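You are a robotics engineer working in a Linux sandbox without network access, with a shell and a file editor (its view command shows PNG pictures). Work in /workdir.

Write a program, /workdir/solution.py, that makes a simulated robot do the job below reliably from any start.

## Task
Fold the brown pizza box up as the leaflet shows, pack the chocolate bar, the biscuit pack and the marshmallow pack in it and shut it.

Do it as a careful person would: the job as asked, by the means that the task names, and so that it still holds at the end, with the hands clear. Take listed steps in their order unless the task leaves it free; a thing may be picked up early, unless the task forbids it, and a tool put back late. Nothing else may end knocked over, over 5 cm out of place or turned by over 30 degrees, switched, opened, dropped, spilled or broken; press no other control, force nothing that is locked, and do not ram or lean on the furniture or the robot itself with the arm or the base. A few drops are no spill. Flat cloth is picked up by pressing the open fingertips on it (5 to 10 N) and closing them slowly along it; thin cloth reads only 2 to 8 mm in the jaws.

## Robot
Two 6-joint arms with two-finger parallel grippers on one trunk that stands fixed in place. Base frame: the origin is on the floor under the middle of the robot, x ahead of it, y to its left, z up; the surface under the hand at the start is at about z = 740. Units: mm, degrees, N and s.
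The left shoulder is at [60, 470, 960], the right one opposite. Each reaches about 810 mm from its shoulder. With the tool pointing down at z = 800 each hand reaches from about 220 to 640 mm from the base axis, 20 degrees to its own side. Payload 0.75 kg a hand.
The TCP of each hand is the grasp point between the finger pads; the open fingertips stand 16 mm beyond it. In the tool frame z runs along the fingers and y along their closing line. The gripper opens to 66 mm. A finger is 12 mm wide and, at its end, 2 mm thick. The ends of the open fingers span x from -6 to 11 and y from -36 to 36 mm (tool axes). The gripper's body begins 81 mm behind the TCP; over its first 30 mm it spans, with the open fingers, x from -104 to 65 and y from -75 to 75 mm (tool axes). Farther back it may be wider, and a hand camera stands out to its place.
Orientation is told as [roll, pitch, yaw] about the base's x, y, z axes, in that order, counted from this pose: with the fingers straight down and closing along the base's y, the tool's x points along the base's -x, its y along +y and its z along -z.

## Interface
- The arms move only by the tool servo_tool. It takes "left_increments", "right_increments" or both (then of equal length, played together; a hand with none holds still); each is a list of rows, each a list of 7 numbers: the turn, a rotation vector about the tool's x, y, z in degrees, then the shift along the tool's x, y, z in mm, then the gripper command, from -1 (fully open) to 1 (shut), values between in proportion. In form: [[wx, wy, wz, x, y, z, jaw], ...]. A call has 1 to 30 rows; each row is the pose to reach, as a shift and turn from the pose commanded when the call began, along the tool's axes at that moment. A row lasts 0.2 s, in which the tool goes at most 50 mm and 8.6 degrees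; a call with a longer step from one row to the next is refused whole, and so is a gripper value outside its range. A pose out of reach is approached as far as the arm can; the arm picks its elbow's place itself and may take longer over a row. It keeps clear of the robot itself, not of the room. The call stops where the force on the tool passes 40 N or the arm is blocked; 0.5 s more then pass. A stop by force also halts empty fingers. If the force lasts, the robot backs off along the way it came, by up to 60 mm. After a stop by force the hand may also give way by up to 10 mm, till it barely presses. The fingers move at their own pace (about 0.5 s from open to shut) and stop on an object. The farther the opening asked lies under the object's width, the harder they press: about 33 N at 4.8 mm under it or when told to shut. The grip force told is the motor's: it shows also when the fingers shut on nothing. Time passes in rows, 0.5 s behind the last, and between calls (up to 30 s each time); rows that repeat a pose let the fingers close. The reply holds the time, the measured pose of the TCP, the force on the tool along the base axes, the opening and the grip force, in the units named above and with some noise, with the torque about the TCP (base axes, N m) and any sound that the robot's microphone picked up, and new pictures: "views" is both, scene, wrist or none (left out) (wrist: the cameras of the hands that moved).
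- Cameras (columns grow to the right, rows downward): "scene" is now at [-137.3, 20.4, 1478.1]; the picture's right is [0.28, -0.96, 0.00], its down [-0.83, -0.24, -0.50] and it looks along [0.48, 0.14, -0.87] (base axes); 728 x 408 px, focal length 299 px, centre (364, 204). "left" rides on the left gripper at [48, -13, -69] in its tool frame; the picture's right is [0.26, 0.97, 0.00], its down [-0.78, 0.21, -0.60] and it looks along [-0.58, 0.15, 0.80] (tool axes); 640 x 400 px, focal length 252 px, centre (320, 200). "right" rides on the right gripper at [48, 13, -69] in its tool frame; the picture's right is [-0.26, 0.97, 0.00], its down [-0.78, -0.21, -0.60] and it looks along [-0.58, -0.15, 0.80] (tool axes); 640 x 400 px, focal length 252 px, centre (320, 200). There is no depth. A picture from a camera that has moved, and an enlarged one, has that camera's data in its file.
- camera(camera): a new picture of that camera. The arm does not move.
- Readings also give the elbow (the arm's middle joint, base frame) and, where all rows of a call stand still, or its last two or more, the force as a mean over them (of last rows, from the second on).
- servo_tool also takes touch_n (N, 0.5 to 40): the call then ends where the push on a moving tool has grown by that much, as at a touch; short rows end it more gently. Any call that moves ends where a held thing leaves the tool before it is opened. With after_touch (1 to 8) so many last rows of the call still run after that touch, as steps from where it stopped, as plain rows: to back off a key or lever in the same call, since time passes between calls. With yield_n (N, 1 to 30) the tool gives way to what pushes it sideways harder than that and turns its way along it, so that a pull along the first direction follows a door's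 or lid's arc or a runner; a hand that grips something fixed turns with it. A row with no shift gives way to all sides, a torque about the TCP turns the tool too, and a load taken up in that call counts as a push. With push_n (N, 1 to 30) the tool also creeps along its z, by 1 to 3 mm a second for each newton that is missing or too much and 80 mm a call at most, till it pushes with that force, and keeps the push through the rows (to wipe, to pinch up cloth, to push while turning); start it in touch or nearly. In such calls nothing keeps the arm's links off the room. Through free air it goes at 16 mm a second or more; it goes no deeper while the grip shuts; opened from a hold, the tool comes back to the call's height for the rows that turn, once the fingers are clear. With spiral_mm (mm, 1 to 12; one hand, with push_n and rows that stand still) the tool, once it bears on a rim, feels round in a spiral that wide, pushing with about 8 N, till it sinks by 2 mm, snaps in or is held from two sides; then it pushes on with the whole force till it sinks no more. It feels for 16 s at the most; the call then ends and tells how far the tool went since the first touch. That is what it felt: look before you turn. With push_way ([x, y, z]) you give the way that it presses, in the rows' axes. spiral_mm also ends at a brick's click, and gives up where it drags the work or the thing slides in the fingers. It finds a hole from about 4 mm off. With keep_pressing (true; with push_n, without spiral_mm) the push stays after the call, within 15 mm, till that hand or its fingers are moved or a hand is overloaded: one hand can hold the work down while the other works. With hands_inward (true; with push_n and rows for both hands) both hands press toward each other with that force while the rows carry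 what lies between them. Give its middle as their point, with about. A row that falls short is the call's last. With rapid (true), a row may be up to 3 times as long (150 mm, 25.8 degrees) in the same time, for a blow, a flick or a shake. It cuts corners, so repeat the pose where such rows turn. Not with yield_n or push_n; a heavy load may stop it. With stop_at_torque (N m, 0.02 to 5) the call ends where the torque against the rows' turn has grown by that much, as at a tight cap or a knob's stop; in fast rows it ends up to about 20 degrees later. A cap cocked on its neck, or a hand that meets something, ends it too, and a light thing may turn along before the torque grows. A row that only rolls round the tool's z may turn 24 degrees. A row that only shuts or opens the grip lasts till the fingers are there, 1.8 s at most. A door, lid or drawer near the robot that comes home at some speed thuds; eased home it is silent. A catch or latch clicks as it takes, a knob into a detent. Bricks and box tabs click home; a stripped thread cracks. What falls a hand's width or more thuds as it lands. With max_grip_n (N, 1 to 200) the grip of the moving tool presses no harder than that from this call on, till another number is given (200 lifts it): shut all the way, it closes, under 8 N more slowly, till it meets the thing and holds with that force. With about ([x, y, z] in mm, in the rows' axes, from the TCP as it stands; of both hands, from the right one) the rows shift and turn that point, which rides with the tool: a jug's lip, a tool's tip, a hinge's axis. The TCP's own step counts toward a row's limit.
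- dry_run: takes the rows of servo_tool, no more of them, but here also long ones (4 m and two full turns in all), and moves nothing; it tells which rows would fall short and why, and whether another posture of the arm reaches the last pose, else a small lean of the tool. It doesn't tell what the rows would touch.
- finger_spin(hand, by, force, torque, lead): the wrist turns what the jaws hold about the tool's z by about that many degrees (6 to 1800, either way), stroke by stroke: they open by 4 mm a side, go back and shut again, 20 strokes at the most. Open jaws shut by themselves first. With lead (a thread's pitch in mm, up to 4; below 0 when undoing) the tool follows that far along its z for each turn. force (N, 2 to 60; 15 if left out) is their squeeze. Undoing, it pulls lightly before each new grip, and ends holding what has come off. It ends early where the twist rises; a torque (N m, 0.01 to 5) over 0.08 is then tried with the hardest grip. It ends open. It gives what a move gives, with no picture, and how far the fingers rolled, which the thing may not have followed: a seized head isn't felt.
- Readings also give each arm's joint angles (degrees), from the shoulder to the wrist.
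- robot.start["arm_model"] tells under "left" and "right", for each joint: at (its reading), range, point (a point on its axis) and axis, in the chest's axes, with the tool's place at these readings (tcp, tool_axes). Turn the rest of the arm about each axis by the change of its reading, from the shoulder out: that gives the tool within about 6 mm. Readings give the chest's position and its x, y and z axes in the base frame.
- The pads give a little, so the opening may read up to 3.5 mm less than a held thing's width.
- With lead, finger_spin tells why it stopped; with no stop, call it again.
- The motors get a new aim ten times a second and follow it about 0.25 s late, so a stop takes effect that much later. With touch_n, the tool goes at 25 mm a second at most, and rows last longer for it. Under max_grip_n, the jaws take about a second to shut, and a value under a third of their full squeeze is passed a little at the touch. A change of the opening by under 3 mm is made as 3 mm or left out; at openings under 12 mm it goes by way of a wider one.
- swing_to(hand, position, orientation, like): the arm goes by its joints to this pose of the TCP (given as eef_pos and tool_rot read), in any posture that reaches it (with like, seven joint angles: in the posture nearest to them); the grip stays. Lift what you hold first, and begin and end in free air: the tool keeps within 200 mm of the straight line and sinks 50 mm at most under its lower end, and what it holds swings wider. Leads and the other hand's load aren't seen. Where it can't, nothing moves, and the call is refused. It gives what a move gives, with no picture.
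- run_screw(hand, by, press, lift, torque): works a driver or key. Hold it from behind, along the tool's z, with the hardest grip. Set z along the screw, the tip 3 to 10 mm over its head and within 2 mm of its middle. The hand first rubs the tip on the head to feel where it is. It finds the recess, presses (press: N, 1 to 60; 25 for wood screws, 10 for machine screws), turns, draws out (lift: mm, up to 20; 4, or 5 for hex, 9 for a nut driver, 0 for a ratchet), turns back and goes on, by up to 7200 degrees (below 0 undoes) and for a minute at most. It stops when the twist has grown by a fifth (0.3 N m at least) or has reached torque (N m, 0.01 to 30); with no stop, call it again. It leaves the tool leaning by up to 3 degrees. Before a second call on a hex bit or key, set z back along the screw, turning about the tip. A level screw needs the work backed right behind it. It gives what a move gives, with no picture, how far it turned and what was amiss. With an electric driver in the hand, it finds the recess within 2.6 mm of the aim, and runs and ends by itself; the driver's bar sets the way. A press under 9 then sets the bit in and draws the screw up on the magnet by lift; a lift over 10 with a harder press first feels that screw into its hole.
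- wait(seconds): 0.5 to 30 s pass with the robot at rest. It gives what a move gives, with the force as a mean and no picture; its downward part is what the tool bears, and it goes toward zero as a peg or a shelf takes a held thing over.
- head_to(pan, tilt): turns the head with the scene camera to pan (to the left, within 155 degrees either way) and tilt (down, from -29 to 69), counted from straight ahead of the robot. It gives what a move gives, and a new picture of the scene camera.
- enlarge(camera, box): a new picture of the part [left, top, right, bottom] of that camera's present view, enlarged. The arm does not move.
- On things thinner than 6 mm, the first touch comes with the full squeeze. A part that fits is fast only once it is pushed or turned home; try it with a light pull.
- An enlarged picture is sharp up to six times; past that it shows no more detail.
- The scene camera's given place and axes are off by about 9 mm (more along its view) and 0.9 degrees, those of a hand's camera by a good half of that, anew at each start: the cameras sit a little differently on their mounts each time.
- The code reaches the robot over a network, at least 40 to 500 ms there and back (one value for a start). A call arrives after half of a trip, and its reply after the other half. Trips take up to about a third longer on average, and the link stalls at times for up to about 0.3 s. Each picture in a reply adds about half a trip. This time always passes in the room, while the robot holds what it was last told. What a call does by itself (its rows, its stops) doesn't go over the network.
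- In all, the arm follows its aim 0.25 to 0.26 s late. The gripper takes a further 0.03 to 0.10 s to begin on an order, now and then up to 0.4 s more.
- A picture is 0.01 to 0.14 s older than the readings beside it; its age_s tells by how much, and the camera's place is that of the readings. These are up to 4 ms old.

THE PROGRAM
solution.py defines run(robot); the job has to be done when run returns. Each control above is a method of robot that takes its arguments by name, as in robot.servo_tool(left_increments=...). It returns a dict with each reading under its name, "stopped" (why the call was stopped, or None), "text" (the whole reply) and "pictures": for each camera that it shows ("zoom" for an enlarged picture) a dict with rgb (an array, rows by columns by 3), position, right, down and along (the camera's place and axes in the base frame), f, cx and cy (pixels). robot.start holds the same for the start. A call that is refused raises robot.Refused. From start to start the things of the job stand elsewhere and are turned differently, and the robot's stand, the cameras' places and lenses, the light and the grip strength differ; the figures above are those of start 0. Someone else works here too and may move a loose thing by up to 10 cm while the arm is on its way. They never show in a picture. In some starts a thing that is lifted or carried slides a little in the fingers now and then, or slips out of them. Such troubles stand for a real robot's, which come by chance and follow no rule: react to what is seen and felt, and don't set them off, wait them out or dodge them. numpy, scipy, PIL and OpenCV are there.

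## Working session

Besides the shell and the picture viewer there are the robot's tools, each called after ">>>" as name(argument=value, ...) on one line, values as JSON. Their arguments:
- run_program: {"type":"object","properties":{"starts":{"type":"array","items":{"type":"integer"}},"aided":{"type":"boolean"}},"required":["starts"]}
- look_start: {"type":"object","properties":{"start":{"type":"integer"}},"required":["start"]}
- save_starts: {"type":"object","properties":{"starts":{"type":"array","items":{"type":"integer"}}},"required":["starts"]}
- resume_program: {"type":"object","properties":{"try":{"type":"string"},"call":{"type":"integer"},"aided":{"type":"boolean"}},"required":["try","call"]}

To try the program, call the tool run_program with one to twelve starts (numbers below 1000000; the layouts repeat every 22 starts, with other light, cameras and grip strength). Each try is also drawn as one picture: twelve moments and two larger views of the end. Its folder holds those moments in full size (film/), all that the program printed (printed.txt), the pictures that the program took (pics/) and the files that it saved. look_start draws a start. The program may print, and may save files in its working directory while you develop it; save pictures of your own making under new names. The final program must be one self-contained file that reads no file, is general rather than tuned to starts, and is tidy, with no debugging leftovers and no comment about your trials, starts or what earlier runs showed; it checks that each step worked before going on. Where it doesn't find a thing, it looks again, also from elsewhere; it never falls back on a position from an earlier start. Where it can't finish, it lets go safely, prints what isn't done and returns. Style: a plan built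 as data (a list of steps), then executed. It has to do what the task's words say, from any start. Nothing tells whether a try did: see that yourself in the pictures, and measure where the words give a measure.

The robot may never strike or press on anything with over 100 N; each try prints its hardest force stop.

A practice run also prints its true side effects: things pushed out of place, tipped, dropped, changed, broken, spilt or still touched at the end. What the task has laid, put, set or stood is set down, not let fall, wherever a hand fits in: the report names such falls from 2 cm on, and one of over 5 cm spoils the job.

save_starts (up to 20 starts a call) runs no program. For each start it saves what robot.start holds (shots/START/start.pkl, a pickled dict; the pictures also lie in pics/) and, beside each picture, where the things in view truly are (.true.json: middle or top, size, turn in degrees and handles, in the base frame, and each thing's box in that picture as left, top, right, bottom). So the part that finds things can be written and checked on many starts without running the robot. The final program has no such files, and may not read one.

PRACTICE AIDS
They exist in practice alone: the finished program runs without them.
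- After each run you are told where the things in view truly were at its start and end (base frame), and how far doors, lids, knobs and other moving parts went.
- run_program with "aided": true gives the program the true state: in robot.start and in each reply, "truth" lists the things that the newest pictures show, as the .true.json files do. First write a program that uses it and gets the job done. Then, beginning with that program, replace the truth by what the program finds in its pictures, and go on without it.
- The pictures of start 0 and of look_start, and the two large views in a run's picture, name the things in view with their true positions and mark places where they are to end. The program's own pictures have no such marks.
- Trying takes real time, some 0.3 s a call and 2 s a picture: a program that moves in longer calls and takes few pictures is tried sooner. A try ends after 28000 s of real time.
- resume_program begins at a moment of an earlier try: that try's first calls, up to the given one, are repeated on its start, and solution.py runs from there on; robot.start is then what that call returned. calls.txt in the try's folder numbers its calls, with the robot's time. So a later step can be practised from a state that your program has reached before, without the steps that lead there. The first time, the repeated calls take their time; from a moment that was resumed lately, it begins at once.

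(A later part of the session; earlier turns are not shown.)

>>> run_program(starts=[404,354,364,373,426,448,380,367,369,381], aided=true)

```text
start 404: the program ran to its end; ended at 1877 s after 739 calls; force stops 1, the hardest at 40 N; side effects: none; picture: runs/111_start404/film.png
truly, at the start (base frame, mm): brown pizza box middle [353.0, -161.0, 741.0], turned 155.0 degrees; chocolate bar middle [606.0, 248.0, 748.0], turned -171.0 degrees; brown pizza box inside top [352.0, -163.0, 743.0], turned 155.0 degrees; biscuit pack middle [466.0, 71.0, 751.0], turned -35.0 degrees; marshmallow pack middle [650.0, 111.0, 751.0], turned -110.0 degrees; brown pizza box left side middle [460.0, -210.0, 741.0], turned to 0.0 degrees (shut 90.0, open 0.0); brown pizza box back wall middle [302.0, -272.0, 741.0], turned to -0.0 degrees (shut 90.0, open 0.0); brown pizza box left back ear middle [408.0, -321.0, 741.0], turned to 0.0 degrees (shut 90.0, open 0.0); brown pizza box front wall middle [404.0, -50.0, 741.0], turned to -0.0 degrees (shut 90.0, open 0.0); brown pizza box right side middle [247.0, -112.0, 741.0], turned to 0.0 degrees (shut 90.0, open 0.0); brown pizza box left front ear middle [511.0, -99.0, 741.0], turned to -0.0 degrees (shut 90.0, open 0.0); brown pizza box wall top middle [416.0, -24.0, 741.0], turned to -0.0 degrees (shut 90.0, open 0.0); brown pizza box inner wall middle [428.0, 2.0, 741.0], turned to -0.0 degrees (shut 90.0, open 0.0); brown pizza box right front ear middle [298.0, -1.0, 741.0], turned to -0.0 degrees (shut 90.0, open 0.0); brown pizza box lid middle [253.0, -379.0, 741.0], turned to 0.0 degrees (shut 90.0, open 0.0); brown pizza box left lid wing middle [349.0, -427.0, 741.0], turned to 0.0 degrees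 (shut 90.0, open 0.0)
truly, at the end (base frame, mm): brown pizza box middle [421.0, -21.0, 741.0], turned 178.0 degrees; box leaflet middle [628.0, -396.0, 873.0], turned -133.0 degrees; brown pizza box wall top middle [424.0, 72.0, 793.0], turned to 88.0 degrees (shut 90.0, open 0.0); brown pizza box front wall middle [424.0, 76.0, 767.0], turned to 89.4 degrees (shut 90.0, open 0.0); brown pizza box inner wall middle [423.0, 68.0, 768.0], turned to 91.2 degrees (shut 90.0, open 0.0); brown pizza box lid flap middle [423.0, 64.0, 771.0], turned to 87.2 degrees (shut 90.0, open 0.0); brown pizza box back wall middle [417.0, -119.0, 767.0], turned to 87.5 degrees (shut 90.0, open 0.0)
truly, parts that move: brown pizza box left side turns from 90 (shut) to 0 (open) degrees: 0 at the start, 0 to 158.5 on the way, 89.4 at the end; brown pizza box back wall turns from 90 (shut) to 0 (open) degrees: -0 at the start, -2.3 to 90.5 on the way, 87.5 at the end; brown pizza box left back ear turns from 90 (shut) to 0 (open) degrees: 0 at the start, -64.1 to 155.1 on the way, 89.4 at the end; brown pizza box front wall turns from 90 (shut) to 0 (open) degrees: -0 at the start, -0.1 to 90.6 on the way, 89.4 at the end; brown pizza box right side turns from 90 (shut) to 0 (open) degrees: 0 at the start, 0 to 161.4 on the way, 89.1 at the end; brown pizza box left front ear turns from 90 (shut) to 0 (open) degrees: -0 at the start, -66.2 to 152.6 on the way, 89.6 at the end; brown pizza box wall top turns from 90 (shut) to 0 (open) degrees: -0 at the start, -1.2 to 89.7 on the way, 88 at the end; brown pizza box inner wall turns from 90 (shut) to 0 (open) degrees: -0 at the start, -0.1 to 123.7 on the way, 91.2 at the end
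fold the right wing: a move ended early: stopped in row 14 (left hand): the force on the tool passed its limit at 40 N (the readings are from after the stop); the commanded pose is now the measured one

start 354: the program ran to its end; ended at 1783 s after 716 calls; force stops 0; side effects: none; picture: runs/111_start354/film.png
truly, at the start (base frame, mm): brown pizza box middle [416.0, -28.0, 741.0], turned 167.0 degrees; chocolate bar middle [250.0, 296.0, 748.0], turned -74.0 degrees; brown pizza box inside top [416.0, -29.0, 743.0], turned 167.0 degrees; biscuit pack middle [335.0, 285.0, 751.0], turned -102.0 degrees; marshmallow pack middle [497.0, 266.0, 751.0], turned -69.0 degrees; brown pizza box right side middle [302.0, -2.0, 741.0], turned to -0.0 degrees (shut 90.0, open 0.0); brown pizza box right back ear middle [275.0, -121.0, 741.0], turned to 0.0 degrees (shut 90.0, open 0.0); brown pizza box right front ear middle [329.0, 118.0, 741.0], turned to -0.0 degrees (shut 90.0, open 0.0); brown pizza box inner wall middle [456.0, 148.0, 741.0], turned to 0.0 degrees (shut 90.0, open 0.0); brown pizza box back wall middle [389.0, -147.0, 741.0], turned to -0.0 degrees (shut 90.0, open 0.0); brown pizza box front wall middle [443.0, 92.0, 741.0], turned to -0.0 degrees (shut 90.0, open 0.0); brown pizza box wall top middle [450.0, 120.0, 741.0], turned to 0.0 degrees (shut 90.0, open 0.0); brown pizza box right lid wing middle [258.0, -241.0, 741.0], turned to 0.0 degrees (shut 90.0, open 0.0); brown pizza box left side middle [531.0, -53.0, 741.0], turned to 0.0 degrees (shut 90.0, open 0.0); brown pizza box lid middle [364.0, -261.0, 741.0], turned to -0.0 degrees (shut 90.0, open 0.0); brown pizza box left back ear middle [504.0, -172.0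, 741.0], turned to 0.0 degrees (shut 90.0, open 0.0)
truly, at the end (base frame, mm): brown pizza box middle [419.0, -33.0, 741.0], turned -175.0 degrees; brown pizza box wall top middle [411.0, 60.0, 793.0], turned to 89.0 degrees (shut 90.0, open 0.0); brown pizza box front wall middle [411.0, 64.0, 767.0], turned to 89.4 degrees (shut 90.0, open 0.0); brown pizza box back wall middle [428.0, -130.0, 767.0], turned to 87.6 degrees (shut 90.0, open 0.0); brown pizza box inner wall middle [412.0, 56.0, 768.0], turned to 90.2 degrees (shut 90.0, open 0.0); brown pizza box lid flap middle [412.0, 52.0, 770.0], turned to 86.9 degrees (shut 90.0, open 0.0)
truly, parts that move: brown pizza box right side turns from 90 (shut) to 0 (open) degrees: -0 at the start, -0 to 153.6 on the way, 90 at the end; brown pizza box right back ear turns from 90 (shut) to 0 (open) degrees: 0 at the start, -49.7 to 153.9 on the way, 89.5 at the end; brown pizza box right front ear turns from 90 (shut) to 0 (open) degrees: -0 at the start, -49.2 to 150.2 on the way, 89.6 at the end; brown pizza box inner wall turns from 90 (shut) to 0 (open) degrees: 0 at the start, 0 to 122.2 on the way, 90.2 at the end; brown pizza box back wall turns from 90 (shut) to 0 (open) degrees: -0 at the start, -2.4 to 90.5 on the way, 87.6 at the end; brown pizza box front wall turns from 90 (shut) to 0 (open) degrees: -0 at the start, -0.2 to 90.6 on the way, 89.4 at the end; brown pizza box wall top turns from 90 (shut) to 0 (open) degrees: 0 at the start, -0.4 to 90.6 on the way, 89 at the end; brown pizza box right lid wing turns from 90 (shut) to 0 (open) degrees: 0 at the start, 0 to 163.4 on the way, 97.1 at the end

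start 364: the program ran to its end; ended at 1651 s after 718 calls; force stops 2, the hardest at 40 N; side effects: none; picture: runs/111_start364/film.png
truly, at the start (base frame, mm): brown pizza box middle [370.0, -39.0, 741.0], turned -173.0 degrees; chocolate bar middle [311.0, 282.0, 748.0], turned -68.0 degrees; brown pizza box inside top [370.0, -41.0, 743.0], turned -173.0 degrees; biscuit pack middle [531.0, 270.0, 751.0], turned 97.0 degrees; marshmallow pack middle [622.0, 261.0, 751.0], turned -104.0 degrees; brown pizza box right side middle [253.0, -54.0, 741.0], turned to -0.0 degrees (shut 90.0, open 0.0); brown pizza box back wall middle [385.0, -160.0, 741.0], turned to -0.0 degrees (shut 90.0, open 0.0); brown pizza box front wall middle [354.0, 82.0, 741.0], turned to -0.0 degrees (shut 90.0, open 0.0); brown pizza box left side middle [486.0, -24.0, 741.0], turned to 0.0 degrees (shut 90.0, open 0.0); brown pizza box right back ear middle [269.0, -174.0, 741.0], turned to 0.0 degrees (shut 90.0, open 0.0); brown pizza box wall top middle [351.0, 111.0, 741.0], turned to -0.0 degrees (shut 90.0, open 0.0); brown pizza box right front ear middle [238.0, 68.0, 741.0], turned to -0.0 degrees (shut 90.0, open 0.0); brown pizza box left back ear middle [501.0, -145.0, 741.0], turned to 0.0 degrees (shut 90.0, open 0.0); brown pizza box left front ear middle [470.0, 98.0, 741.0], turned to -0.0 degrees (shut 90.0, open 0.0); brown pizza box inner wall middle [347.0, 139.0, 741.0], turned to 0.0 degrees (shut 90.0, open 0.0); brown pizza box lid middle [400.0, -276.0, 741.0], turned to -0.0 degrees (shut 90.0, open 0.0)
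truly, at the end (base frame, mm): brown pizza box middle [425.0, -38.0, 741.0], turned -176.0 degrees; brown pizza box right back ear middle [369.0, -135.0, 767.0], turned to 89.4 degrees (shut 90.0, open 0.0); brown pizza box wall top middle [418.0, 56.0, 793.0], turned to 87.1 degrees (shut 90.0, open 0.0); brown pizza box back wall middle [432.0, -135.0, 767.0], turned to 87.6 degrees (shut 90.0, open 0.0); brown pizza box front wall middle [418.0, 59.0, 767.0], turned to 89.4 degrees (shut 90.0, open 0.0); brown pizza box inner wall middle [419.0, 52.0, 768.0], turned to 92.0 degrees (shut 90.0, open 0.0); brown pizza box lid flap middle [419.0, 47.0, 770.0], turned to 86.9 degrees (shut 90.0, open 0.0); brown pizza box right lid wing middle [341.0, -48.0, 772.0], turned to 95.5 degrees (shut 90.0, open 0.0)
truly, parts that move: brown pizza box right side turns from 90 (shut) to 0 (open) degrees: -0 at the start, -0 to 160.1 on the way, 89.5 at the end; brown pizza box back wall turns from 90 (shut) to 0 (open) degrees: -0 at the start, -2.3 to 90.5 on the way, 87.6 at the end; brown pizza box front wall turns from 90 (shut) to 0 (open) degrees: -0 at the start, -0.1 to 90.6 on the way, 89.4 at the end; brown pizza box left side turns from 90 (shut) to 0 (open) degrees: 0 at the start, 0 to 159.7 on the way, 89.4 at the end; brown pizza box right back ear turns from 90 (shut) to 0 (open) degrees: 0 at the start, -70.8 to 150.9 on the way, 89.4 at the end; brown pizza box wall top turns from 90 (shut) to 0 (open) degrees: -0 at the start, -0.7 to 88.9 on the way, 87.1 at the end; brown pizza box right front ear turns from 90 (shut) to 0 (open) degrees: -0 at the start, -70.4 to 147.9 on the way, 89.6 at the end; brown pizza box left back ear turns from 90 (shut)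 to 0 (open) degrees: 0 at the start, -67.8 to 153.2 on the way, 89.4 at the end
fold the right wing: a move ended early: stopped in row 9 (right hand): the force on the tool passed its limit at 40 N (the readings are from after the stop); the commanded pose is now the measured one

start 373: the program ran to its end; ended at 1582 s after 697 calls; force stops 0; side effects: none; picture: runs/111_start373/film.png
truly, at the start (base frame, mm): brown pizza box middle [443.0, -88.0, 741.0], turned -159.0 degrees; chocolate bar middle [395.0, 243.0, 748.0], turned 85.0 degrees; brown pizza box inside top [443.0, -89.0, 743.0], turned -159.0 degrees; biscuit pack middle [465.0, 300.0, 751.0], turned -87.0 degrees; marshmallow pack middle [670.0, 276.0, 751.0], turned 84.0 degrees; brown pizza box right front ear middle [289.0, -15.0, 741.0], turned to -0.0 degrees (shut 90.0, open 0.0); brown pizza box right side middle [333.0, -130.0, 741.0], turned to 0.0 degrees (shut 90.0, open 0.0); brown pizza box front wall middle [399.0, 26.0, 741.0], turned to -0.0 degrees (shut 90.0, open 0.0); brown pizza box wall top middle [388.0, 53.0, 741.0], turned to -0.0 degrees (shut 90.0, open 0.0); brown pizza box inner wall middle [378.0, 80.0, 741.0], turned to 0.0 degrees (shut 90.0, open 0.0); brown pizza box right back ear middle [377.0, -243.0, 741.0], turned to 0.0 degrees (shut 90.0, open 0.0); brown pizza box back wall middle [486.0, -202.0, 741.0], turned to -0.0 degrees (shut 90.0, open 0.0); brown pizza box left front ear middle [508.0, 68.0, 741.0], turned to -0.0 degrees (shut 90.0, open 0.0); brown pizza box left side middle [552.0, -46.0, 741.0], turned to 0.0 degrees (shut 90.0, open 0.0); brown pizza box right lid wing middle [430.0, -353.0, 741.0], turned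 to 0.0 degrees (shut 90.0, open 0.0); brown pizza box left back ear middle [595.0, -160.0, 741.0], turned to 0.0 degrees (shut 90.0, open 0.0)
truly, at the end (base frame, mm): brown pizza box middle [431.0, -36.0, 741.0], turned -175.0 degrees; brown pizza box right back ear middle [375.0, -134.0, 767.0], turned to 89.4 degrees (shut 90.0, open 0.0); brown pizza box wall top middle [423.0, 58.0, 793.0], turned to 88.1 degrees (shut 90.0, open 0.0); brown pizza box front wall middle [423.0, 61.0, 767.0], turned to 89.4 degrees (shut 90.0, open 0.0); brown pizza box back wall middle [439.0, -133.0, 767.0], turned to 87.5 degrees (shut 90.0, open 0.0); brown pizza box inner wall middle [423.0, 54.0, 768.0], turned to 91.0 degrees (shut 90.0, open 0.0); brown pizza box lid flap middle [424.0, 49.0, 771.0], turned to 87.2 degrees (shut 90.0, open 0.0)
truly, parts that move: brown pizza box right front ear turns from 90 (shut) to 0 (open) degrees: -0 at the start, -72.7 to 149.4 on the way, 89.6 at the end; brown pizza box right side turns from 90 (shut) to 0 (open) degrees: 0 at the start, 0 to 160.7 on the way, 89.1 at the end; brown pizza box front wall turns from 90 (shut) to 0 (open) degrees: -0 at the start, -0.1 to 90.6 on the way, 89.4 at the end; brown pizza box wall top turns from 90 (shut) to 0 (open) degrees: -0 at the start, -0.4 to 89.8 on the way, 88.1 at the end; brown pizza box inner wall turns from 90 (shut) to 0 (open) degrees: 0 at the start, -0.1 to 121.9 on the way, 91 at the end; brown pizza box right back ear turns from 90 (shut) to 0 (open) degrees: 0 at the start, -73.1 to 150.6 on the way, 89.4 at the end; brown pizza box back wall turns from 90 (shut) to 0 (open) degrees: -0 at the start, -2.3 to 90.5 on the way, 87.5 at the end; brown pizza box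 left front ear turns from 90 (shut) to 0 (open) degrees: -0 at the start, -67.5 to 156.4 on the way, 89.6 at the end
pack the chocolate bar: a move ended early: stopped in row 5 (left hand): the held thing left the tool; the commanded pose is now the measured one

start 426: the program ran to its end; ended at 1603 s after 664 calls; force stops 0; side effects: none; picture: runs/111_start426/film.png
truly, at the start (base frame, mm): brown pizza box middle [353.0, -161.0, 741.0], turned 155.0 degrees; chocolate bar middle [606.0, 248.0, 748.0], turned -171.0 degrees; brown pizza box inside top [352.0, -163.0, 743.0], turned 155.0 degrees; biscuit pack middle [466.0, 71.0, 751.0], turned -35.0 degrees; marshmallow pack middle [650.0, 111.0, 751.0], turned -110.0 degrees; brown pizza box left side middle [460.0, -210.0, 741.0], turned to 0.0 degrees (shut 90.0, open 0.0); brown pizza box back wall middle [302.0, -272.0, 741.0], turned to -0.0 degrees (shut 90.0, open 0.0); brown pizza box right front ear middle [298.0, -1.0, 741.0], turned to -0.0 degrees (shut 90.0, open 0.0); brown pizza box left back ear middle [408.0, -321.0, 741.0], turned to 0.0 degrees (shut 90.0, open 0.0); brown pizza box front wall middle [404.0, -50.0, 741.0], turned to -0.0 degrees (shut 90.0, open 0.0); brown pizza box right side middle [247.0, -112.0, 741.0], turned to 0.0 degrees (shut 90.0, open 0.0); brown pizza box inner wall middle [428.0, 2.0, 741.0], turned to -0.0 degrees (shut 90.0, open 0.0); brown pizza box wall top middle [416.0, -24.0, 741.0], turned to -0.0 degrees (shut 90.0, open 0.0); brown pizza box left front ear middle [511.0, -99.0, 741.0], turned to -0.0 degrees (shut 90.0, open 0.0); brown pizza box lid middle [253.0, -379.0, 741.0], turned to 0.0 degrees (shut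 90.0, open 0.0); brown pizza box left lid wing middle [349.0, -427.0, 741.0], turned to 0.0 degrees (shut 90.0, open 0.0)
truly, at the end (base frame, mm): brown pizza box middle [428.0, -12.0, 741.0], turned 180.0 degrees; box leaflet middle [628.0, -396.0, 873.0], turned -133.0 degrees; brown pizza box wall top middle [429.0, 82.0, 793.0], turned to 88.7 degrees (shut 90.0, open 0.0); brown pizza box front wall middle [429.0, 85.0, 767.0], turned to 89.4 degrees (shut 90.0, open 0.0); brown pizza box inner wall middle [429.0, 78.0, 768.0], turned to 90.5 degrees (shut 90.0, open 0.0); brown pizza box lid flap middle [429.0, 73.0, 770.0], turned to 86.8 degrees (shut 90.0, open 0.0); brown pizza box right back ear middle [365.0, -105.0, 767.0], turned to 89.5 degrees (shut 90.0, open 0.0); brown pizza box back wall middle [428.0, -110.0, 767.0], turned to 87.6 degrees (shut 90.0, open 0.0)
truly, parts that move: brown pizza box left side turns from 90 (shut) to 0 (open) degrees: 0 at the start, 0 to 159.4 on the way, 89.8 at the end; brown pizza box back wall turns from 90 (shut) to 0 (open) degrees: -0 at the start, -2.3 to 90.5 on the way, 87.6 at the end; brown pizza box right front ear turns from 90 (shut) to 0 (open) degrees: -0 at the start, -72.4 to 149.6 on the way, 89.6 at the end; brown pizza box left back ear turns from 90 (shut) to 0 (open) degrees: 0 at the start, -66.3 to 153.6 on the way, 89.5 at the end; brown pizza box front wall turns from 90 (shut) to 0 (open) degrees: -0 at the start, -0.1 to 90.6 on the way, 89.4 at the end; brown pizza box right side turns from 90 (shut) to 0 (open) degrees: 0 at the start, 0 to 160.6 on the way, 89.3 at the end; brown pizza box inner wall turns from 90 (shut) to 0 (open) degrees: -0 at the start, -0.1 to 122 on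 the way, 90.5 at the end; brown pizza box wall top turns from 90 (shut) to 0 (open) degrees: -0 at the start, -0 to 90.2 on the way, 88.7 at the end

start 448: the program ran to its end; ended at 1428 s after 574 calls; force stops 0; side effects: none; picture: runs/111_start448/film.png
truly, at the start (base frame, mm): brown pizza box middle [353.0, -161.0, 741.0], turned 155.0 degrees; chocolate bar middle [606.0, 248.0, 748.0], turned -171.0 degrees; brown pizza box inside top [352.0, -163.0, 743.0], turned 155.0 degrees; biscuit pack middle [466.0, 71.0, 751.0], turned -35.0 degrees; marshmallow pack middle [650.0, 111.0, 751.0], turned -110.0 degrees; brown pizza box right front ear middle [298.0, -1.0, 741.0], turned to -0.0 degrees (shut 90.0, open 0.0); brown pizza box right side middle [247.0, -112.0, 741.0], turned to 0.0 degrees (shut 90.0, open 0.0); brown pizza box inner wall middle [428.0, 2.0, 741.0], turned to -0.0 degrees (shut 90.0, open 0.0); brown pizza box front wall middle [404.0, -50.0, 741.0], turned to -0.0 degrees (shut 90.0, open 0.0); brown pizza box back wall middle [302.0, -272.0, 741.0], turned to -0.0 degrees (shut 90.0, open 0.0); brown pizza box wall top middle [416.0, -24.0, 741.0], turned to -0.0 degrees (shut 90.0, open 0.0); brown pizza box left side middle [460.0, -210.0, 741.0], turned to 0.0 degrees (shut 90.0, open 0.0); brown pizza box left front ear middle [511.0, -99.0, 741.0], turned to -0.0 degrees (shut 90.0, open 0.0); brown pizza box left back ear middle [408.0, -321.0, 741.0], turned to 0.0 degrees (shut 90.0, open 0.0); brown pizza box lid middle [253.0, -379.0, 741.0], turned to 0.0 degrees (shut 90.0, open 0.0); brown pizza box left lid wing middle [349.0, -427.0, 741.0], turned to 0.0 degrees (shut 90.0, open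 0.0)
truly, at the end (base frame, mm): brown pizza box middle [416.0, -45.0, 741.0], turned 170.0 degrees; chocolate bar middle [455.0, -52.0, 751.0], turned 81.0 degrees; brown pizza box inside top [416.0, -47.0, 743.0], turned 170.0 degrees; biscuit pack middle [656.0, 333.0, 751.0], turned -13.0 degrees; marshmallow pack middle [650.0, 111.0, 751.0], turned -110.0 degrees; brown pizza box lid flap middle [361.0, -361.0, 846.0], turned to 52.8 degrees (shut 90.0, open 0.0); brown pizza box right lid wing middle [294.0, -253.0, 814.0], turned to 96.0 degrees (shut 90.0, open 0.0); brown pizza box lid middle [377.0, -271.0, 794.0], turned to -2.4 degrees (shut 90.0, open 0.0); brown pizza box left lid wing middle [461.0, -282.0, 814.0], turned to 95.3 degrees (shut 90.0, open 0.0); box leaflet middle [628.0, -396.0, 873.0], turned -133.0 degrees; brown pizza box back wall middle [396.0, -163.0, 752.0], turned to 23.0 degrees (shut 90.0, open 0.0); brown pizza box right back ear middle [338.0, -129.0, 767.0], turned to 84.4 degrees (shut 90.0, open 0.0); brown pizza box left back ear middle [462.0, -150.0, 767.0], turned to 85.4 degrees (shut 90.0, open 0.0); brown pizza box wall top middle [432.0, 47.0, 793.0], turned to 88.7 degrees (shut 90.0, open 0.0); brown pizza box front wall middle [433.0, 50.0, 767.0], turned to 89.4 degrees (shut 90.0, open 0.0); brown pizza box inner wall middle [432.0, 43.0, 768.0], turned to 90.5 degrees (shut 90.0, open 0.0)
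truly, parts that move: brown pizza box right front ear turns from 90 (shut) to 0 (open) degrees: -0 at the start, -71.1 to 151.6 on the way, 89.6 at the end; brown pizza box right side turns from 90 (shut) to 0 (open) degrees: 0 at the start, 0 to 160.2 on the way, 89.7 at the end; brown pizza box inner wall turns from 90 (shut) to 0 (open) degrees: -0 at the start, -0 to 125.9 on the way, 90.5 at the end; brown pizza box front wall turns from 90 (shut) to 0 (open) degrees: -0 at the start, -0.2 to 90.6 on the way, 89.4 at the end; brown pizza box back wall turns from 90 (shut) to 0 (open) degrees: -0 at the start, -2.3 to 90.5 on the way, 23 at the end; brown pizza box wall top turns from 90 (shut) to 0 (open) degrees: -0 at the start, -0.4 to 90.2 on the way, 88.7 at the end; brown pizza box left side turns from 90 (shut) to 0 (open) degrees: 0 at the start, 0 to 149.5 on the way, 90.1 at the end; brown pizza box left front ear turns from 90 (shut) to 0 (open) degrees: -0 at the start, -33.2 to 153.9 on the way, 89.6 at the end
make room for the box: a move ended early: stopped in row 9 (left hand): the held thing left the tool; the commanded pose is now the measured one
displace: a move ended early: left hand out of reach, approached as far as the arm can: row 9 (row 9: joint 2 at its end (1 is at the shoulder); short by 4.0 mm and 1.0 degrees)
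displace: a move ended early: left hand out of reach, approached as far as the arm can: row 2 (row 2: joint 2 at its end (1 is at the shoulder); short by 7.0 mm and 1.0 degrees)
displace: a move ended early: left hand out of reach, approached as far as the arm can: row 2 (row 2: joint 2 at its end (1 is at the shoulder); short by 7.0 mm and 1.0 degrees)

start 380: the program ran to its end; ended at 1521 s after 638 calls; force stops 0; side effects: none; picture: runs/111_start380/film.png
truly, at the start (base frame, mm): brown pizza box middle [389.0, -4.0, 741.0], turned 165.0 degrees; chocolate bar middle [344.0, 294.0, 748.0], turned 112.0 degrees; brown pizza box inside top [388.0, -5.0, 743.0], turned 165.0 degrees; biscuit pack middle [452.0, 337.0, 751.0], turned -85.0 degrees; marshmallow pack middle [551.0, 293.0, 751.0], turned 95.0 degrees; brown pizza box right side middle [276.0, 27.0, 741.0], turned to -0.0 degrees (shut 90.0, open 0.0); brown pizza box right back ear middle [244.0, -91.0, 741.0], turned to 0.0 degrees (shut 90.0, open 0.0); brown pizza box right front ear middle [308.0, 145.0, 741.0], turned to -0.0 degrees (shut 90.0, open 0.0); brown pizza box back wall middle [357.0, -122.0, 741.0], turned to -0.0 degrees (shut 90.0, open 0.0); brown pizza box front wall middle [421.0, 114.0, 741.0], turned to -0.0 degrees (shut 90.0, open 0.0); brown pizza box inner wall middle [436.0, 170.0, 741.0], turned to 0.0 degrees (shut 90.0, open 0.0); brown pizza box wall top middle [428.0, 142.0, 741.0], turned to -0.0 degrees (shut 90.0, open 0.0); brown pizza box left side middle [502.0, -34.0, 741.0], turned to 0.0 degrees (shut 90.0, open 0.0); brown pizza box right lid wing middle [222.0, -210.0, 741.0], turned to 0.0 degrees (shut 90.0, open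 0.0); brown pizza box left back ear middle [470.0, -152.0, 741.0], turned to 0.0 degrees (shut 90.0, open 0.0); brown pizza box lid middle [326.0, -235.0, 741.0], turned to -0.0 degrees (shut 90.0, open 0.0)
truly, at the end (base frame, mm): brown pizza box middle [431.0, -33.0, 741.0], turned -175.0 degrees; brown pizza box wall top middle [423.0, 60.0, 792.0], turned to 92.1 degrees (shut 90.0, open 0.0); brown pizza box right back ear middle [376.0, -132.0, 767.0], turned to 89.4 degrees (shut 90.0, open 0.0); brown pizza box right front ear middle [361.0, 55.0, 767.0], turned to 89.6 degrees (shut 90.0, open 0.0); brown pizza box front wall middle [423.0, 63.0, 767.0], turned to 89.4 degrees (shut 90.0, open 0.0); brown pizza box inner wall middle [423.0, 56.0, 767.0], turned to 87.1 degrees (shut 90.0, open 0.0); brown pizza box back wall middle [440.0, -130.0, 767.0], turned to 87.6 degrees (shut 90.0, open 0.0); brown pizza box lid flap middle [424.0, 52.0, 770.0], turned to 86.9 degrees (shut 90.0, open 0.0)
truly, parts that move: brown pizza box right side turns from 90 (shut) to 0 (open) degrees: -0 at the start, -0 to 161.6 on the way, 89.5 at the end; brown pizza box right back ear turns from 90 (shut) to 0 (open) degrees: 0 at the start, -76.2 to 150.4 on the way, 89.4 at the end; brown pizza box right front ear turns from 90 (shut) to 0 (open) degrees: -0 at the start, -75.8 to 149.3 on the way, 89.6 at the end; brown pizza box back wall turns from 90 (shut) to 0 (open) degrees: -0 at the start, -2.2 to 90.5 on the way, 87.6 at the end; brown pizza box front wall turns from 90 (shut) to 0 (open) degrees: -0 at the start, -0.1 to 90.6 on the way, 89.4 at the end; brown pizza box inner wall turns from 90 (shut) to 0 (open) degrees: 0 at the start, 0 to 125.7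 on the way, 87.1 at the end; brown pizza box wall top turns from 90 (shut) to 0 (open) degrees: -0 at the start, -0.9 to 93.9 on the way, 92.1 at the end; brown pizza box left side turns from 90 (shut) to 0 (open) degrees: 0 at the start, 0 to 161.6 on the way, 89.9 at the end

start 367: the program ran to its end; ended at 1460 s after 634 calls; force stops 0; side effects: none; picture: runs/111_start367/film.png
truly, at the start (base frame, mm): brown pizza box middle [450.0, -85.0, 741.0], turned -165.0 degrees; chocolate bar middle [369.0, 263.0, 748.0], turned 92.0 degrees; brown pizza box inside top [451.0, -86.0, 743.0], turned -165.0 degrees; biscuit pack middle [543.0, 279.0, 751.0], turned -107.0 degrees; marshmallow pack middle [685.0, 267.0, 751.0], turned 78.0 degrees; brown pizza box right front ear middle [306.0, 4.0, 741.0], turned to -0.0 degrees (shut 90.0, open 0.0); brown pizza box right side middle [337.0, -114.0, 741.0], turned to -0.0 degrees (shut 90.0, open 0.0); brown pizza box inner wall middle [405.0, 89.0, 741.0], turned to 0.0 degrees (shut 90.0, open 0.0); brown pizza box wall top middle [412.0, 62.0, 741.0], turned to -0.0 degrees (shut 90.0, open 0.0); brown pizza box front wall middle [419.0, 34.0, 741.0], turned to -0.0 degrees (shut 90.0, open 0.0); brown pizza box right back ear middle [368.0, -232.0, 741.0], turned to 0.0 degrees (shut 90.0, open 0.0); brown pizza box left front ear middle [532.0, 64.0, 741.0], turned to -0.0 degrees (shut 90.0, open 0.0); brown pizza box back wall middle [481.0, -203.0, 741.0], turned to -0.0 degrees (shut 90.0, open 0.0); brown pizza box left side middle [564.0, -55.0, 741.0], turned to 0.0 degrees (shut 90.0, open 0.0)
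truly, at the end (base frame, mm): brown pizza box middle [424.0, -37.0, 741.0], turned -175.0 degrees; brown pizza box right back ear middle [370.0, -136.0, 767.0], turned to 89.4 degrees (shut 90.0, open 0.0); brown pizza box wall top middle [416.0, 56.0, 793.0], turned to 88.1 degrees (shut 90.0, open 0.0); brown pizza box right front ear middle [354.0, 51.0, 767.0], turned to 89.6 degrees (shut 90.0, open 0.0); brown pizza box front wall middle [415.0, 60.0, 767.0], turned to 89.4 degrees (shut 90.0, open 0.0); brown pizza box inner wall middle [416.0, 53.0, 768.0], turned to 91.1 degrees (shut 90.0, open 0.0); brown pizza box back wall middle [433.0, -134.0, 767.0], turned to 87.5 degrees (shut 90.0, open 0.0); brown pizza box lid flap middle [417.0, 48.0, 771.0], turned to 87.2 degrees (shut 90.0, open 0.0)
truly, parts that move: brown pizza box right front ear turns from 90 (shut) to 0 (open) degrees: -0 at the start, -61.3 to 148.8 on the way, 89.6 at the end; brown pizza box right side turns from 90 (shut) to 0 (open) degrees: -0 at the start, -0 to 157.3 on the way, 89.1 at the end; brown pizza box inner wall turns from 90 (shut) to 0 (open) degrees: 0 at the start, 0 to 122.6 on the way, 91.1 at the end; brown pizza box wall top turns from 90 (shut) to 0 (open) degrees: -0 at the start, -0.5 to 89.6 on the way, 88.1 at the end; brown pizza box front wall turns from 90 (shut) to 0 (open) degrees: -0 at the start, -0.2 to 90.6 on the way, 89.4 at the end; brown pizza box right back ear turns from 90 (shut) to 0 (open) degrees: 0 at the start, -61.7 to 150.1 on the way, 89.4 at the end; brown pizza box left front ear turns from 90 (shut) to 0 (open) degrees: -0 at the start, -70.8 to 155 on the way, 89.6 at the end; brown pizza box back wall turns from 90 (shut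) to 0 (open) degrees: -0 at the start, -2.4 to 90.5 on the way, 87.5 at the end

start 369: the program ran to its end; ended at 1519 s after 701 calls; force stops 1, the hardest at 40 N; side effects: none; picture: runs/111_start369/film.png
truly, at the start (base frame, mm): brown pizza box middle [379.0, -68.0, 741.0], turned -169.0 degrees; chocolate bar middle [324.0, 289.0, 748.0], turned -55.0 degrees; brown pizza box inside top [379.0, -70.0, 743.0], turned -169.0 degrees; biscuit pack middle [474.0, 273.0, 751.0], turned -113.0 degrees; marshmallow pack middle [650.0, 206.0, 751.0], turned 102.0 degrees; brown pizza box right side middle [264.0, -90.0, 741.0], turned to -0.0 degrees (shut 90.0, open 0.0); brown pizza box back wall middle [402.0, -188.0, 741.0], turned to -0.0 degrees (shut 90.0, open 0.0); brown pizza box right back ear middle [287.0, -210.0, 741.0], turned to 0.0 degrees (shut 90.0, open 0.0); brown pizza box front wall middle [356.0, 52.0, 741.0], turned to -0.0 degrees (shut 90.0, open 0.0); brown pizza box right front ear middle [241.0, 30.0, 741.0], turned to -0.0 degrees (shut 90.0, open 0.0); brown pizza box left side middle [494.0, -46.0, 741.0], turned to 0.0 degrees (shut 90.0, open 0.0); brown pizza box wall top middle [350.0, 80.0, 741.0], turned to 0.0 degrees (shut 90.0, open 0.0); brown pizza box left back ear middle [517.0, -165.0, 741.0], turned to 0.0 degrees (shut 90.0, open 0.0); brown pizza box inner wall middle [345.0, 108.0, 741.0], turned to 0.0 degrees (shut 90.0, open 0.0); brown pizza box left front ear middle [470.0, 75.0, 741.0], turned to -0.0 degrees (shut 90.0, open 0.0); brown pizza box lid middle [425.0, -303.0, 741.0], turned to -0.0 degrees (shut 90.0, open 0.0)
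truly, at the end (base frame, mm): brown pizza box middle [419.0, -34.0, 741.0], turned -176.0 degrees; brown pizza box right back ear middle [364.0, -132.0, 767.0], turned to 89.4 degrees (shut 90.0, open 0.0); brown pizza box wall top middle [412.0, 60.0, 793.0], turned to 88.9 degrees (shut 90.0, open 0.0); brown pizza box front wall middle [412.0, 63.0, 767.0], turned to 89.4 degrees (shut 90.0, open 0.0); brown pizza box back wall middle [427.0, -131.0, 767.0], turned to 87.6 degrees (shut 90.0, open 0.0); brown pizza box inner wall middle [412.0, 56.0, 768.0], turned to 90.3 degrees (shut 90.0, open 0.0); brown pizza box lid flap middle [413.0, 51.0, 770.0], turned to 86.8 degrees (shut 90.0, open 0.0)
truly, parts that move: brown pizza box right side turns from 90 (shut) to 0 (open) degrees: -0 at the start, -0 to 159.5 on the way, 89.1 at the end; brown pizza box back wall turns from 90 (shut) to 0 (open) degrees: -0 at the start, -2.3 to 90.5 on the way, 87.6 at the end; brown pizza box right back ear turns from 90 (shut) to 0 (open) degrees: 0 at the start, -68.8 to 151.6 on the way, 89.4 at the end; brown pizza box front wall turns from 90 (shut) to 0 (open) degrees: -0 at the start, -0.1 to 90.6 on the way, 89.4 at the end; brown pizza box right front ear turns from 90 (shut) to 0 (open) degrees: -0 at the start, -68.5 to 147.9 on the way, 89.6 at the end; brown pizza box left side turns from 90 (shut) to 0 (open) degrees: 0 at the start, 0 to 159.6 on the way, 89.7 at the end; brown pizza box wall top turns from 90 (shut) to 0 (open) degrees: 0 at the start, -1.1 to 90.7 on the way, 88.9 at the end; brown pizza box left back ear turns from 90 (shut) to 0 (open) degrees: 0 at the start, -66.5 to 153.7 on the way, 89.4 at the end
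fold the right wing: a move ended early: stopped in row 9 (right hand): the force on the tool passed its limit at 40 N (the readings are from after the stop); the commanded pose is now the measured one

start 381: the program ran to its end; ended at 1225 s after 539 calls; force stops 1, the hardest at 67 N; side effects: none; picture: runs/111_start381/film.png
truly, at the start (base frame, mm): brown pizza box middle [466.0, -68.0, 741.0], turned -179.0 degrees; chocolate bar middle [562.0, 355.0, 748.0], turned 2.0 degrees; brown pizza box inside top [466.0, -70.0, 743.0], turned -179.0 degrees; biscuit pack middle [369.0, 295.0, 751.0], turned -180.0 degrees; marshmallow pack middle [568.0, 227.0, 751.0], turned -14.0 degrees; brown pizza box right side middle [349.0, -70.0, 741.0], turned to 0.0 degrees (shut 90.0, open 0.0); brown pizza box right front ear middle [347.0, 52.0, 741.0], turned to -0.0 degrees (shut 90.0, open 0.0); brown pizza box right back ear middle [352.0, -192.0, 741.0], turned to 0.0 degrees (shut 90.0, open 0.0); brown pizza box front wall middle [464.0, 54.0, 741.0], turned to -0.0 degrees (shut 90.0, open 0.0); brown pizza box back wall middle [469.0, -190.0, 741.0], turned to -0.0 degrees (shut 90.0, open 0.0); brown pizza box wall top middle [464.0, 83.0, 741.0], turned to -0.0 degrees (shut 90.0, open 0.0); brown pizza box inner wall middle [463.0, 112.0, 741.0], turned to 0.0 degrees (shut 90.0, open 0.0); brown pizza box left side middle [584.0, -66.0, 741.0], turned to 0.0 degrees (shut 90.0, open 0.0); brown pizza box right lid wing middle [364.0, -313.0, 741.0], turned to 0.0 degrees (shut 90.0, open 0.0); brown pizza box left front ear middle [581.0, 57.0, 741.0], turned to -0.0 degrees (shut 90.0, open 0.0); brown pizza box left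 back ear middle [586.0, -188.0, 741.0], turned to 0.0 degrees (shut 90.0, open 0.0)
truly, at the end (base frame, mm): brown pizza box middle [410.0, -70.0, 741.0], turned 171.0 degrees; chocolate bar middle [450.0, -81.0, 751.0], turned -99.0 degrees; brown pizza box inside top [410.0, -72.0, 743.0], turned 171.0 degrees; biscuit pack middle [369.0, 295.0, 751.0], turned -180.0 degrees; marshmallow pack middle [568.0, 227.0, 751.0], turned -14.0 degrees; brown pizza box lid flap middle [362.0, -391.0, 839.0], turned to 51.8 degrees (shut 90.0, open 0.0); brown pizza box right lid wing middle [292.0, -282.0, 809.0], turned to 96.6 degrees (shut 90.0, open 0.0); brown pizza box lid middle [376.0, -298.0, 789.0], turned to -1.6 degrees (shut 90.0, open 0.0); brown pizza box left lid wing middle [459.0, -308.0, 809.0], turned to 97.4 degrees (shut 90.0, open 0.0); brown pizza box right back ear middle [333.0, -155.0, 767.0], turned to 84.0 degrees (shut 90.0, open 0.0); brown pizza box back wall middle [392.0, -189.0, 751.0], turned to 20.6 degrees (shut 90.0, open 0.0); brown pizza box left back ear middle [458.0, -174.0, 767.0], turned to 84.6 degrees (shut 90.0, open 0.0); brown pizza box right front ear middle [363.0, 32.0, 767.0], turned to 89.6 degrees (shut 90.0, open 0.0); brown pizza box wall top middle [424.0, 23.0, 793.0], turned to 88.1 degrees (shut 90.0, open 0.0); brown pizza box front wall middle [425.0, 26.0, 767.0], turned to 89.4 degrees (shut 90.0, open 0.0); brown pizza box right side middle [320.0, -56.0, 767.0], turned to 89.5 degrees (shut 90.0, open 0.0)
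truly, parts that move: brown pizza box right side turns from 90 (shut) to 0 (open) degrees: 0 at the start, 0 to 160.8 on the way, 89.5 at the end; brown pizza box right front ear turns from 90 (shut) to 0 (open) degrees: -0 at the start, -73 to 148.1 on the way, 89.6 at the end; brown pizza box right back ear turns from 90 (shut) to 0 (open) degrees: 0 at the start, -73.4 to 152 on the way, 84 at the end; brown pizza box front wall turns from 90 (shut) to 0 (open) degrees: -0 at the start, -0.1 to 90.5 on the way, 89.4 at the end; brown pizza box back wall turns from 90 (shut) to 0 (open) degrees: -0 at the start, -2.2 to 90.5 on the way, 20.6 at the end; brown pizza box wall top turns from 90 (shut) to 0 (open) degrees: -0 at the start, -1.2 to 89.7 on the way, 88.1 at the end; brown pizza box inner wall turns from 90 (shut) to 0 (open) degrees: 0 at the start, 0 to 121.5 on the way, 91.1 at the end; brown pizza box left side turns from 90 (shut) to 0 (open) degrees: 0 at the start, 0 to 158.7 on the way, 89.8 at the end
displace: a move ended early: left hand out of reach, approached as far as the arm can: row 11 (row 11: joint 2 at its end (1 is at the shoulder); short by 6.0 mm and 1.0 degrees)
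displace: a move ended early: left hand out of reach, approached as far as the arm can: row 2 (row 2: joint 2 at its end (1 is at the shoulder); short by 4.0 mm and 1.0 degrees)
displace: a move ended early: left hand out of reach, approached as far as the arm can: row 2 (row 2: joint 2 at its end (1 is at the shoulder); short by 5.0 mm and 1.0 degrees)
```

```bash
cd /workdir && ls && wc -l src/* && cat dev/x112.py && ls runs | tail -15
```

```text
L
S
__pycache__
build.py
dev
mk.sh
pics
runs
shots
solution.py
src
start0
tmp
    49 src/a_head.py
    65 src/b_arm.py
   104 src/c_card.py
   402 src/d_eye.py
   140 src/e_move.py
  1112 src/f_job.py
    54 src/g_plan.py
  1926 total
OFF = {}
def displace(job):
    k = int(abs(job.arms.robot.start['left_eef_pos'][0]) * 10) % 6
    off = [(-20, 30, 16), (45, -30, -12), (-60, 20, 10), (30, 50, 20), (-30, -50, -18), (50, 20, 6)][k]
    DEV.log('displace', off); job.haul(job.station() + off)
PLAN.insert(18, ('displace', None, displace, ()))
PLAN.insert(16, ('displace', None, displace, ()))
109_start382
109_start404
110_start354
110_start364
110_start373
111_start354
111_start364
111_start367
111_start369
111_start373
111_start380
111_start381
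111_start404
111_start426
111_start448
```

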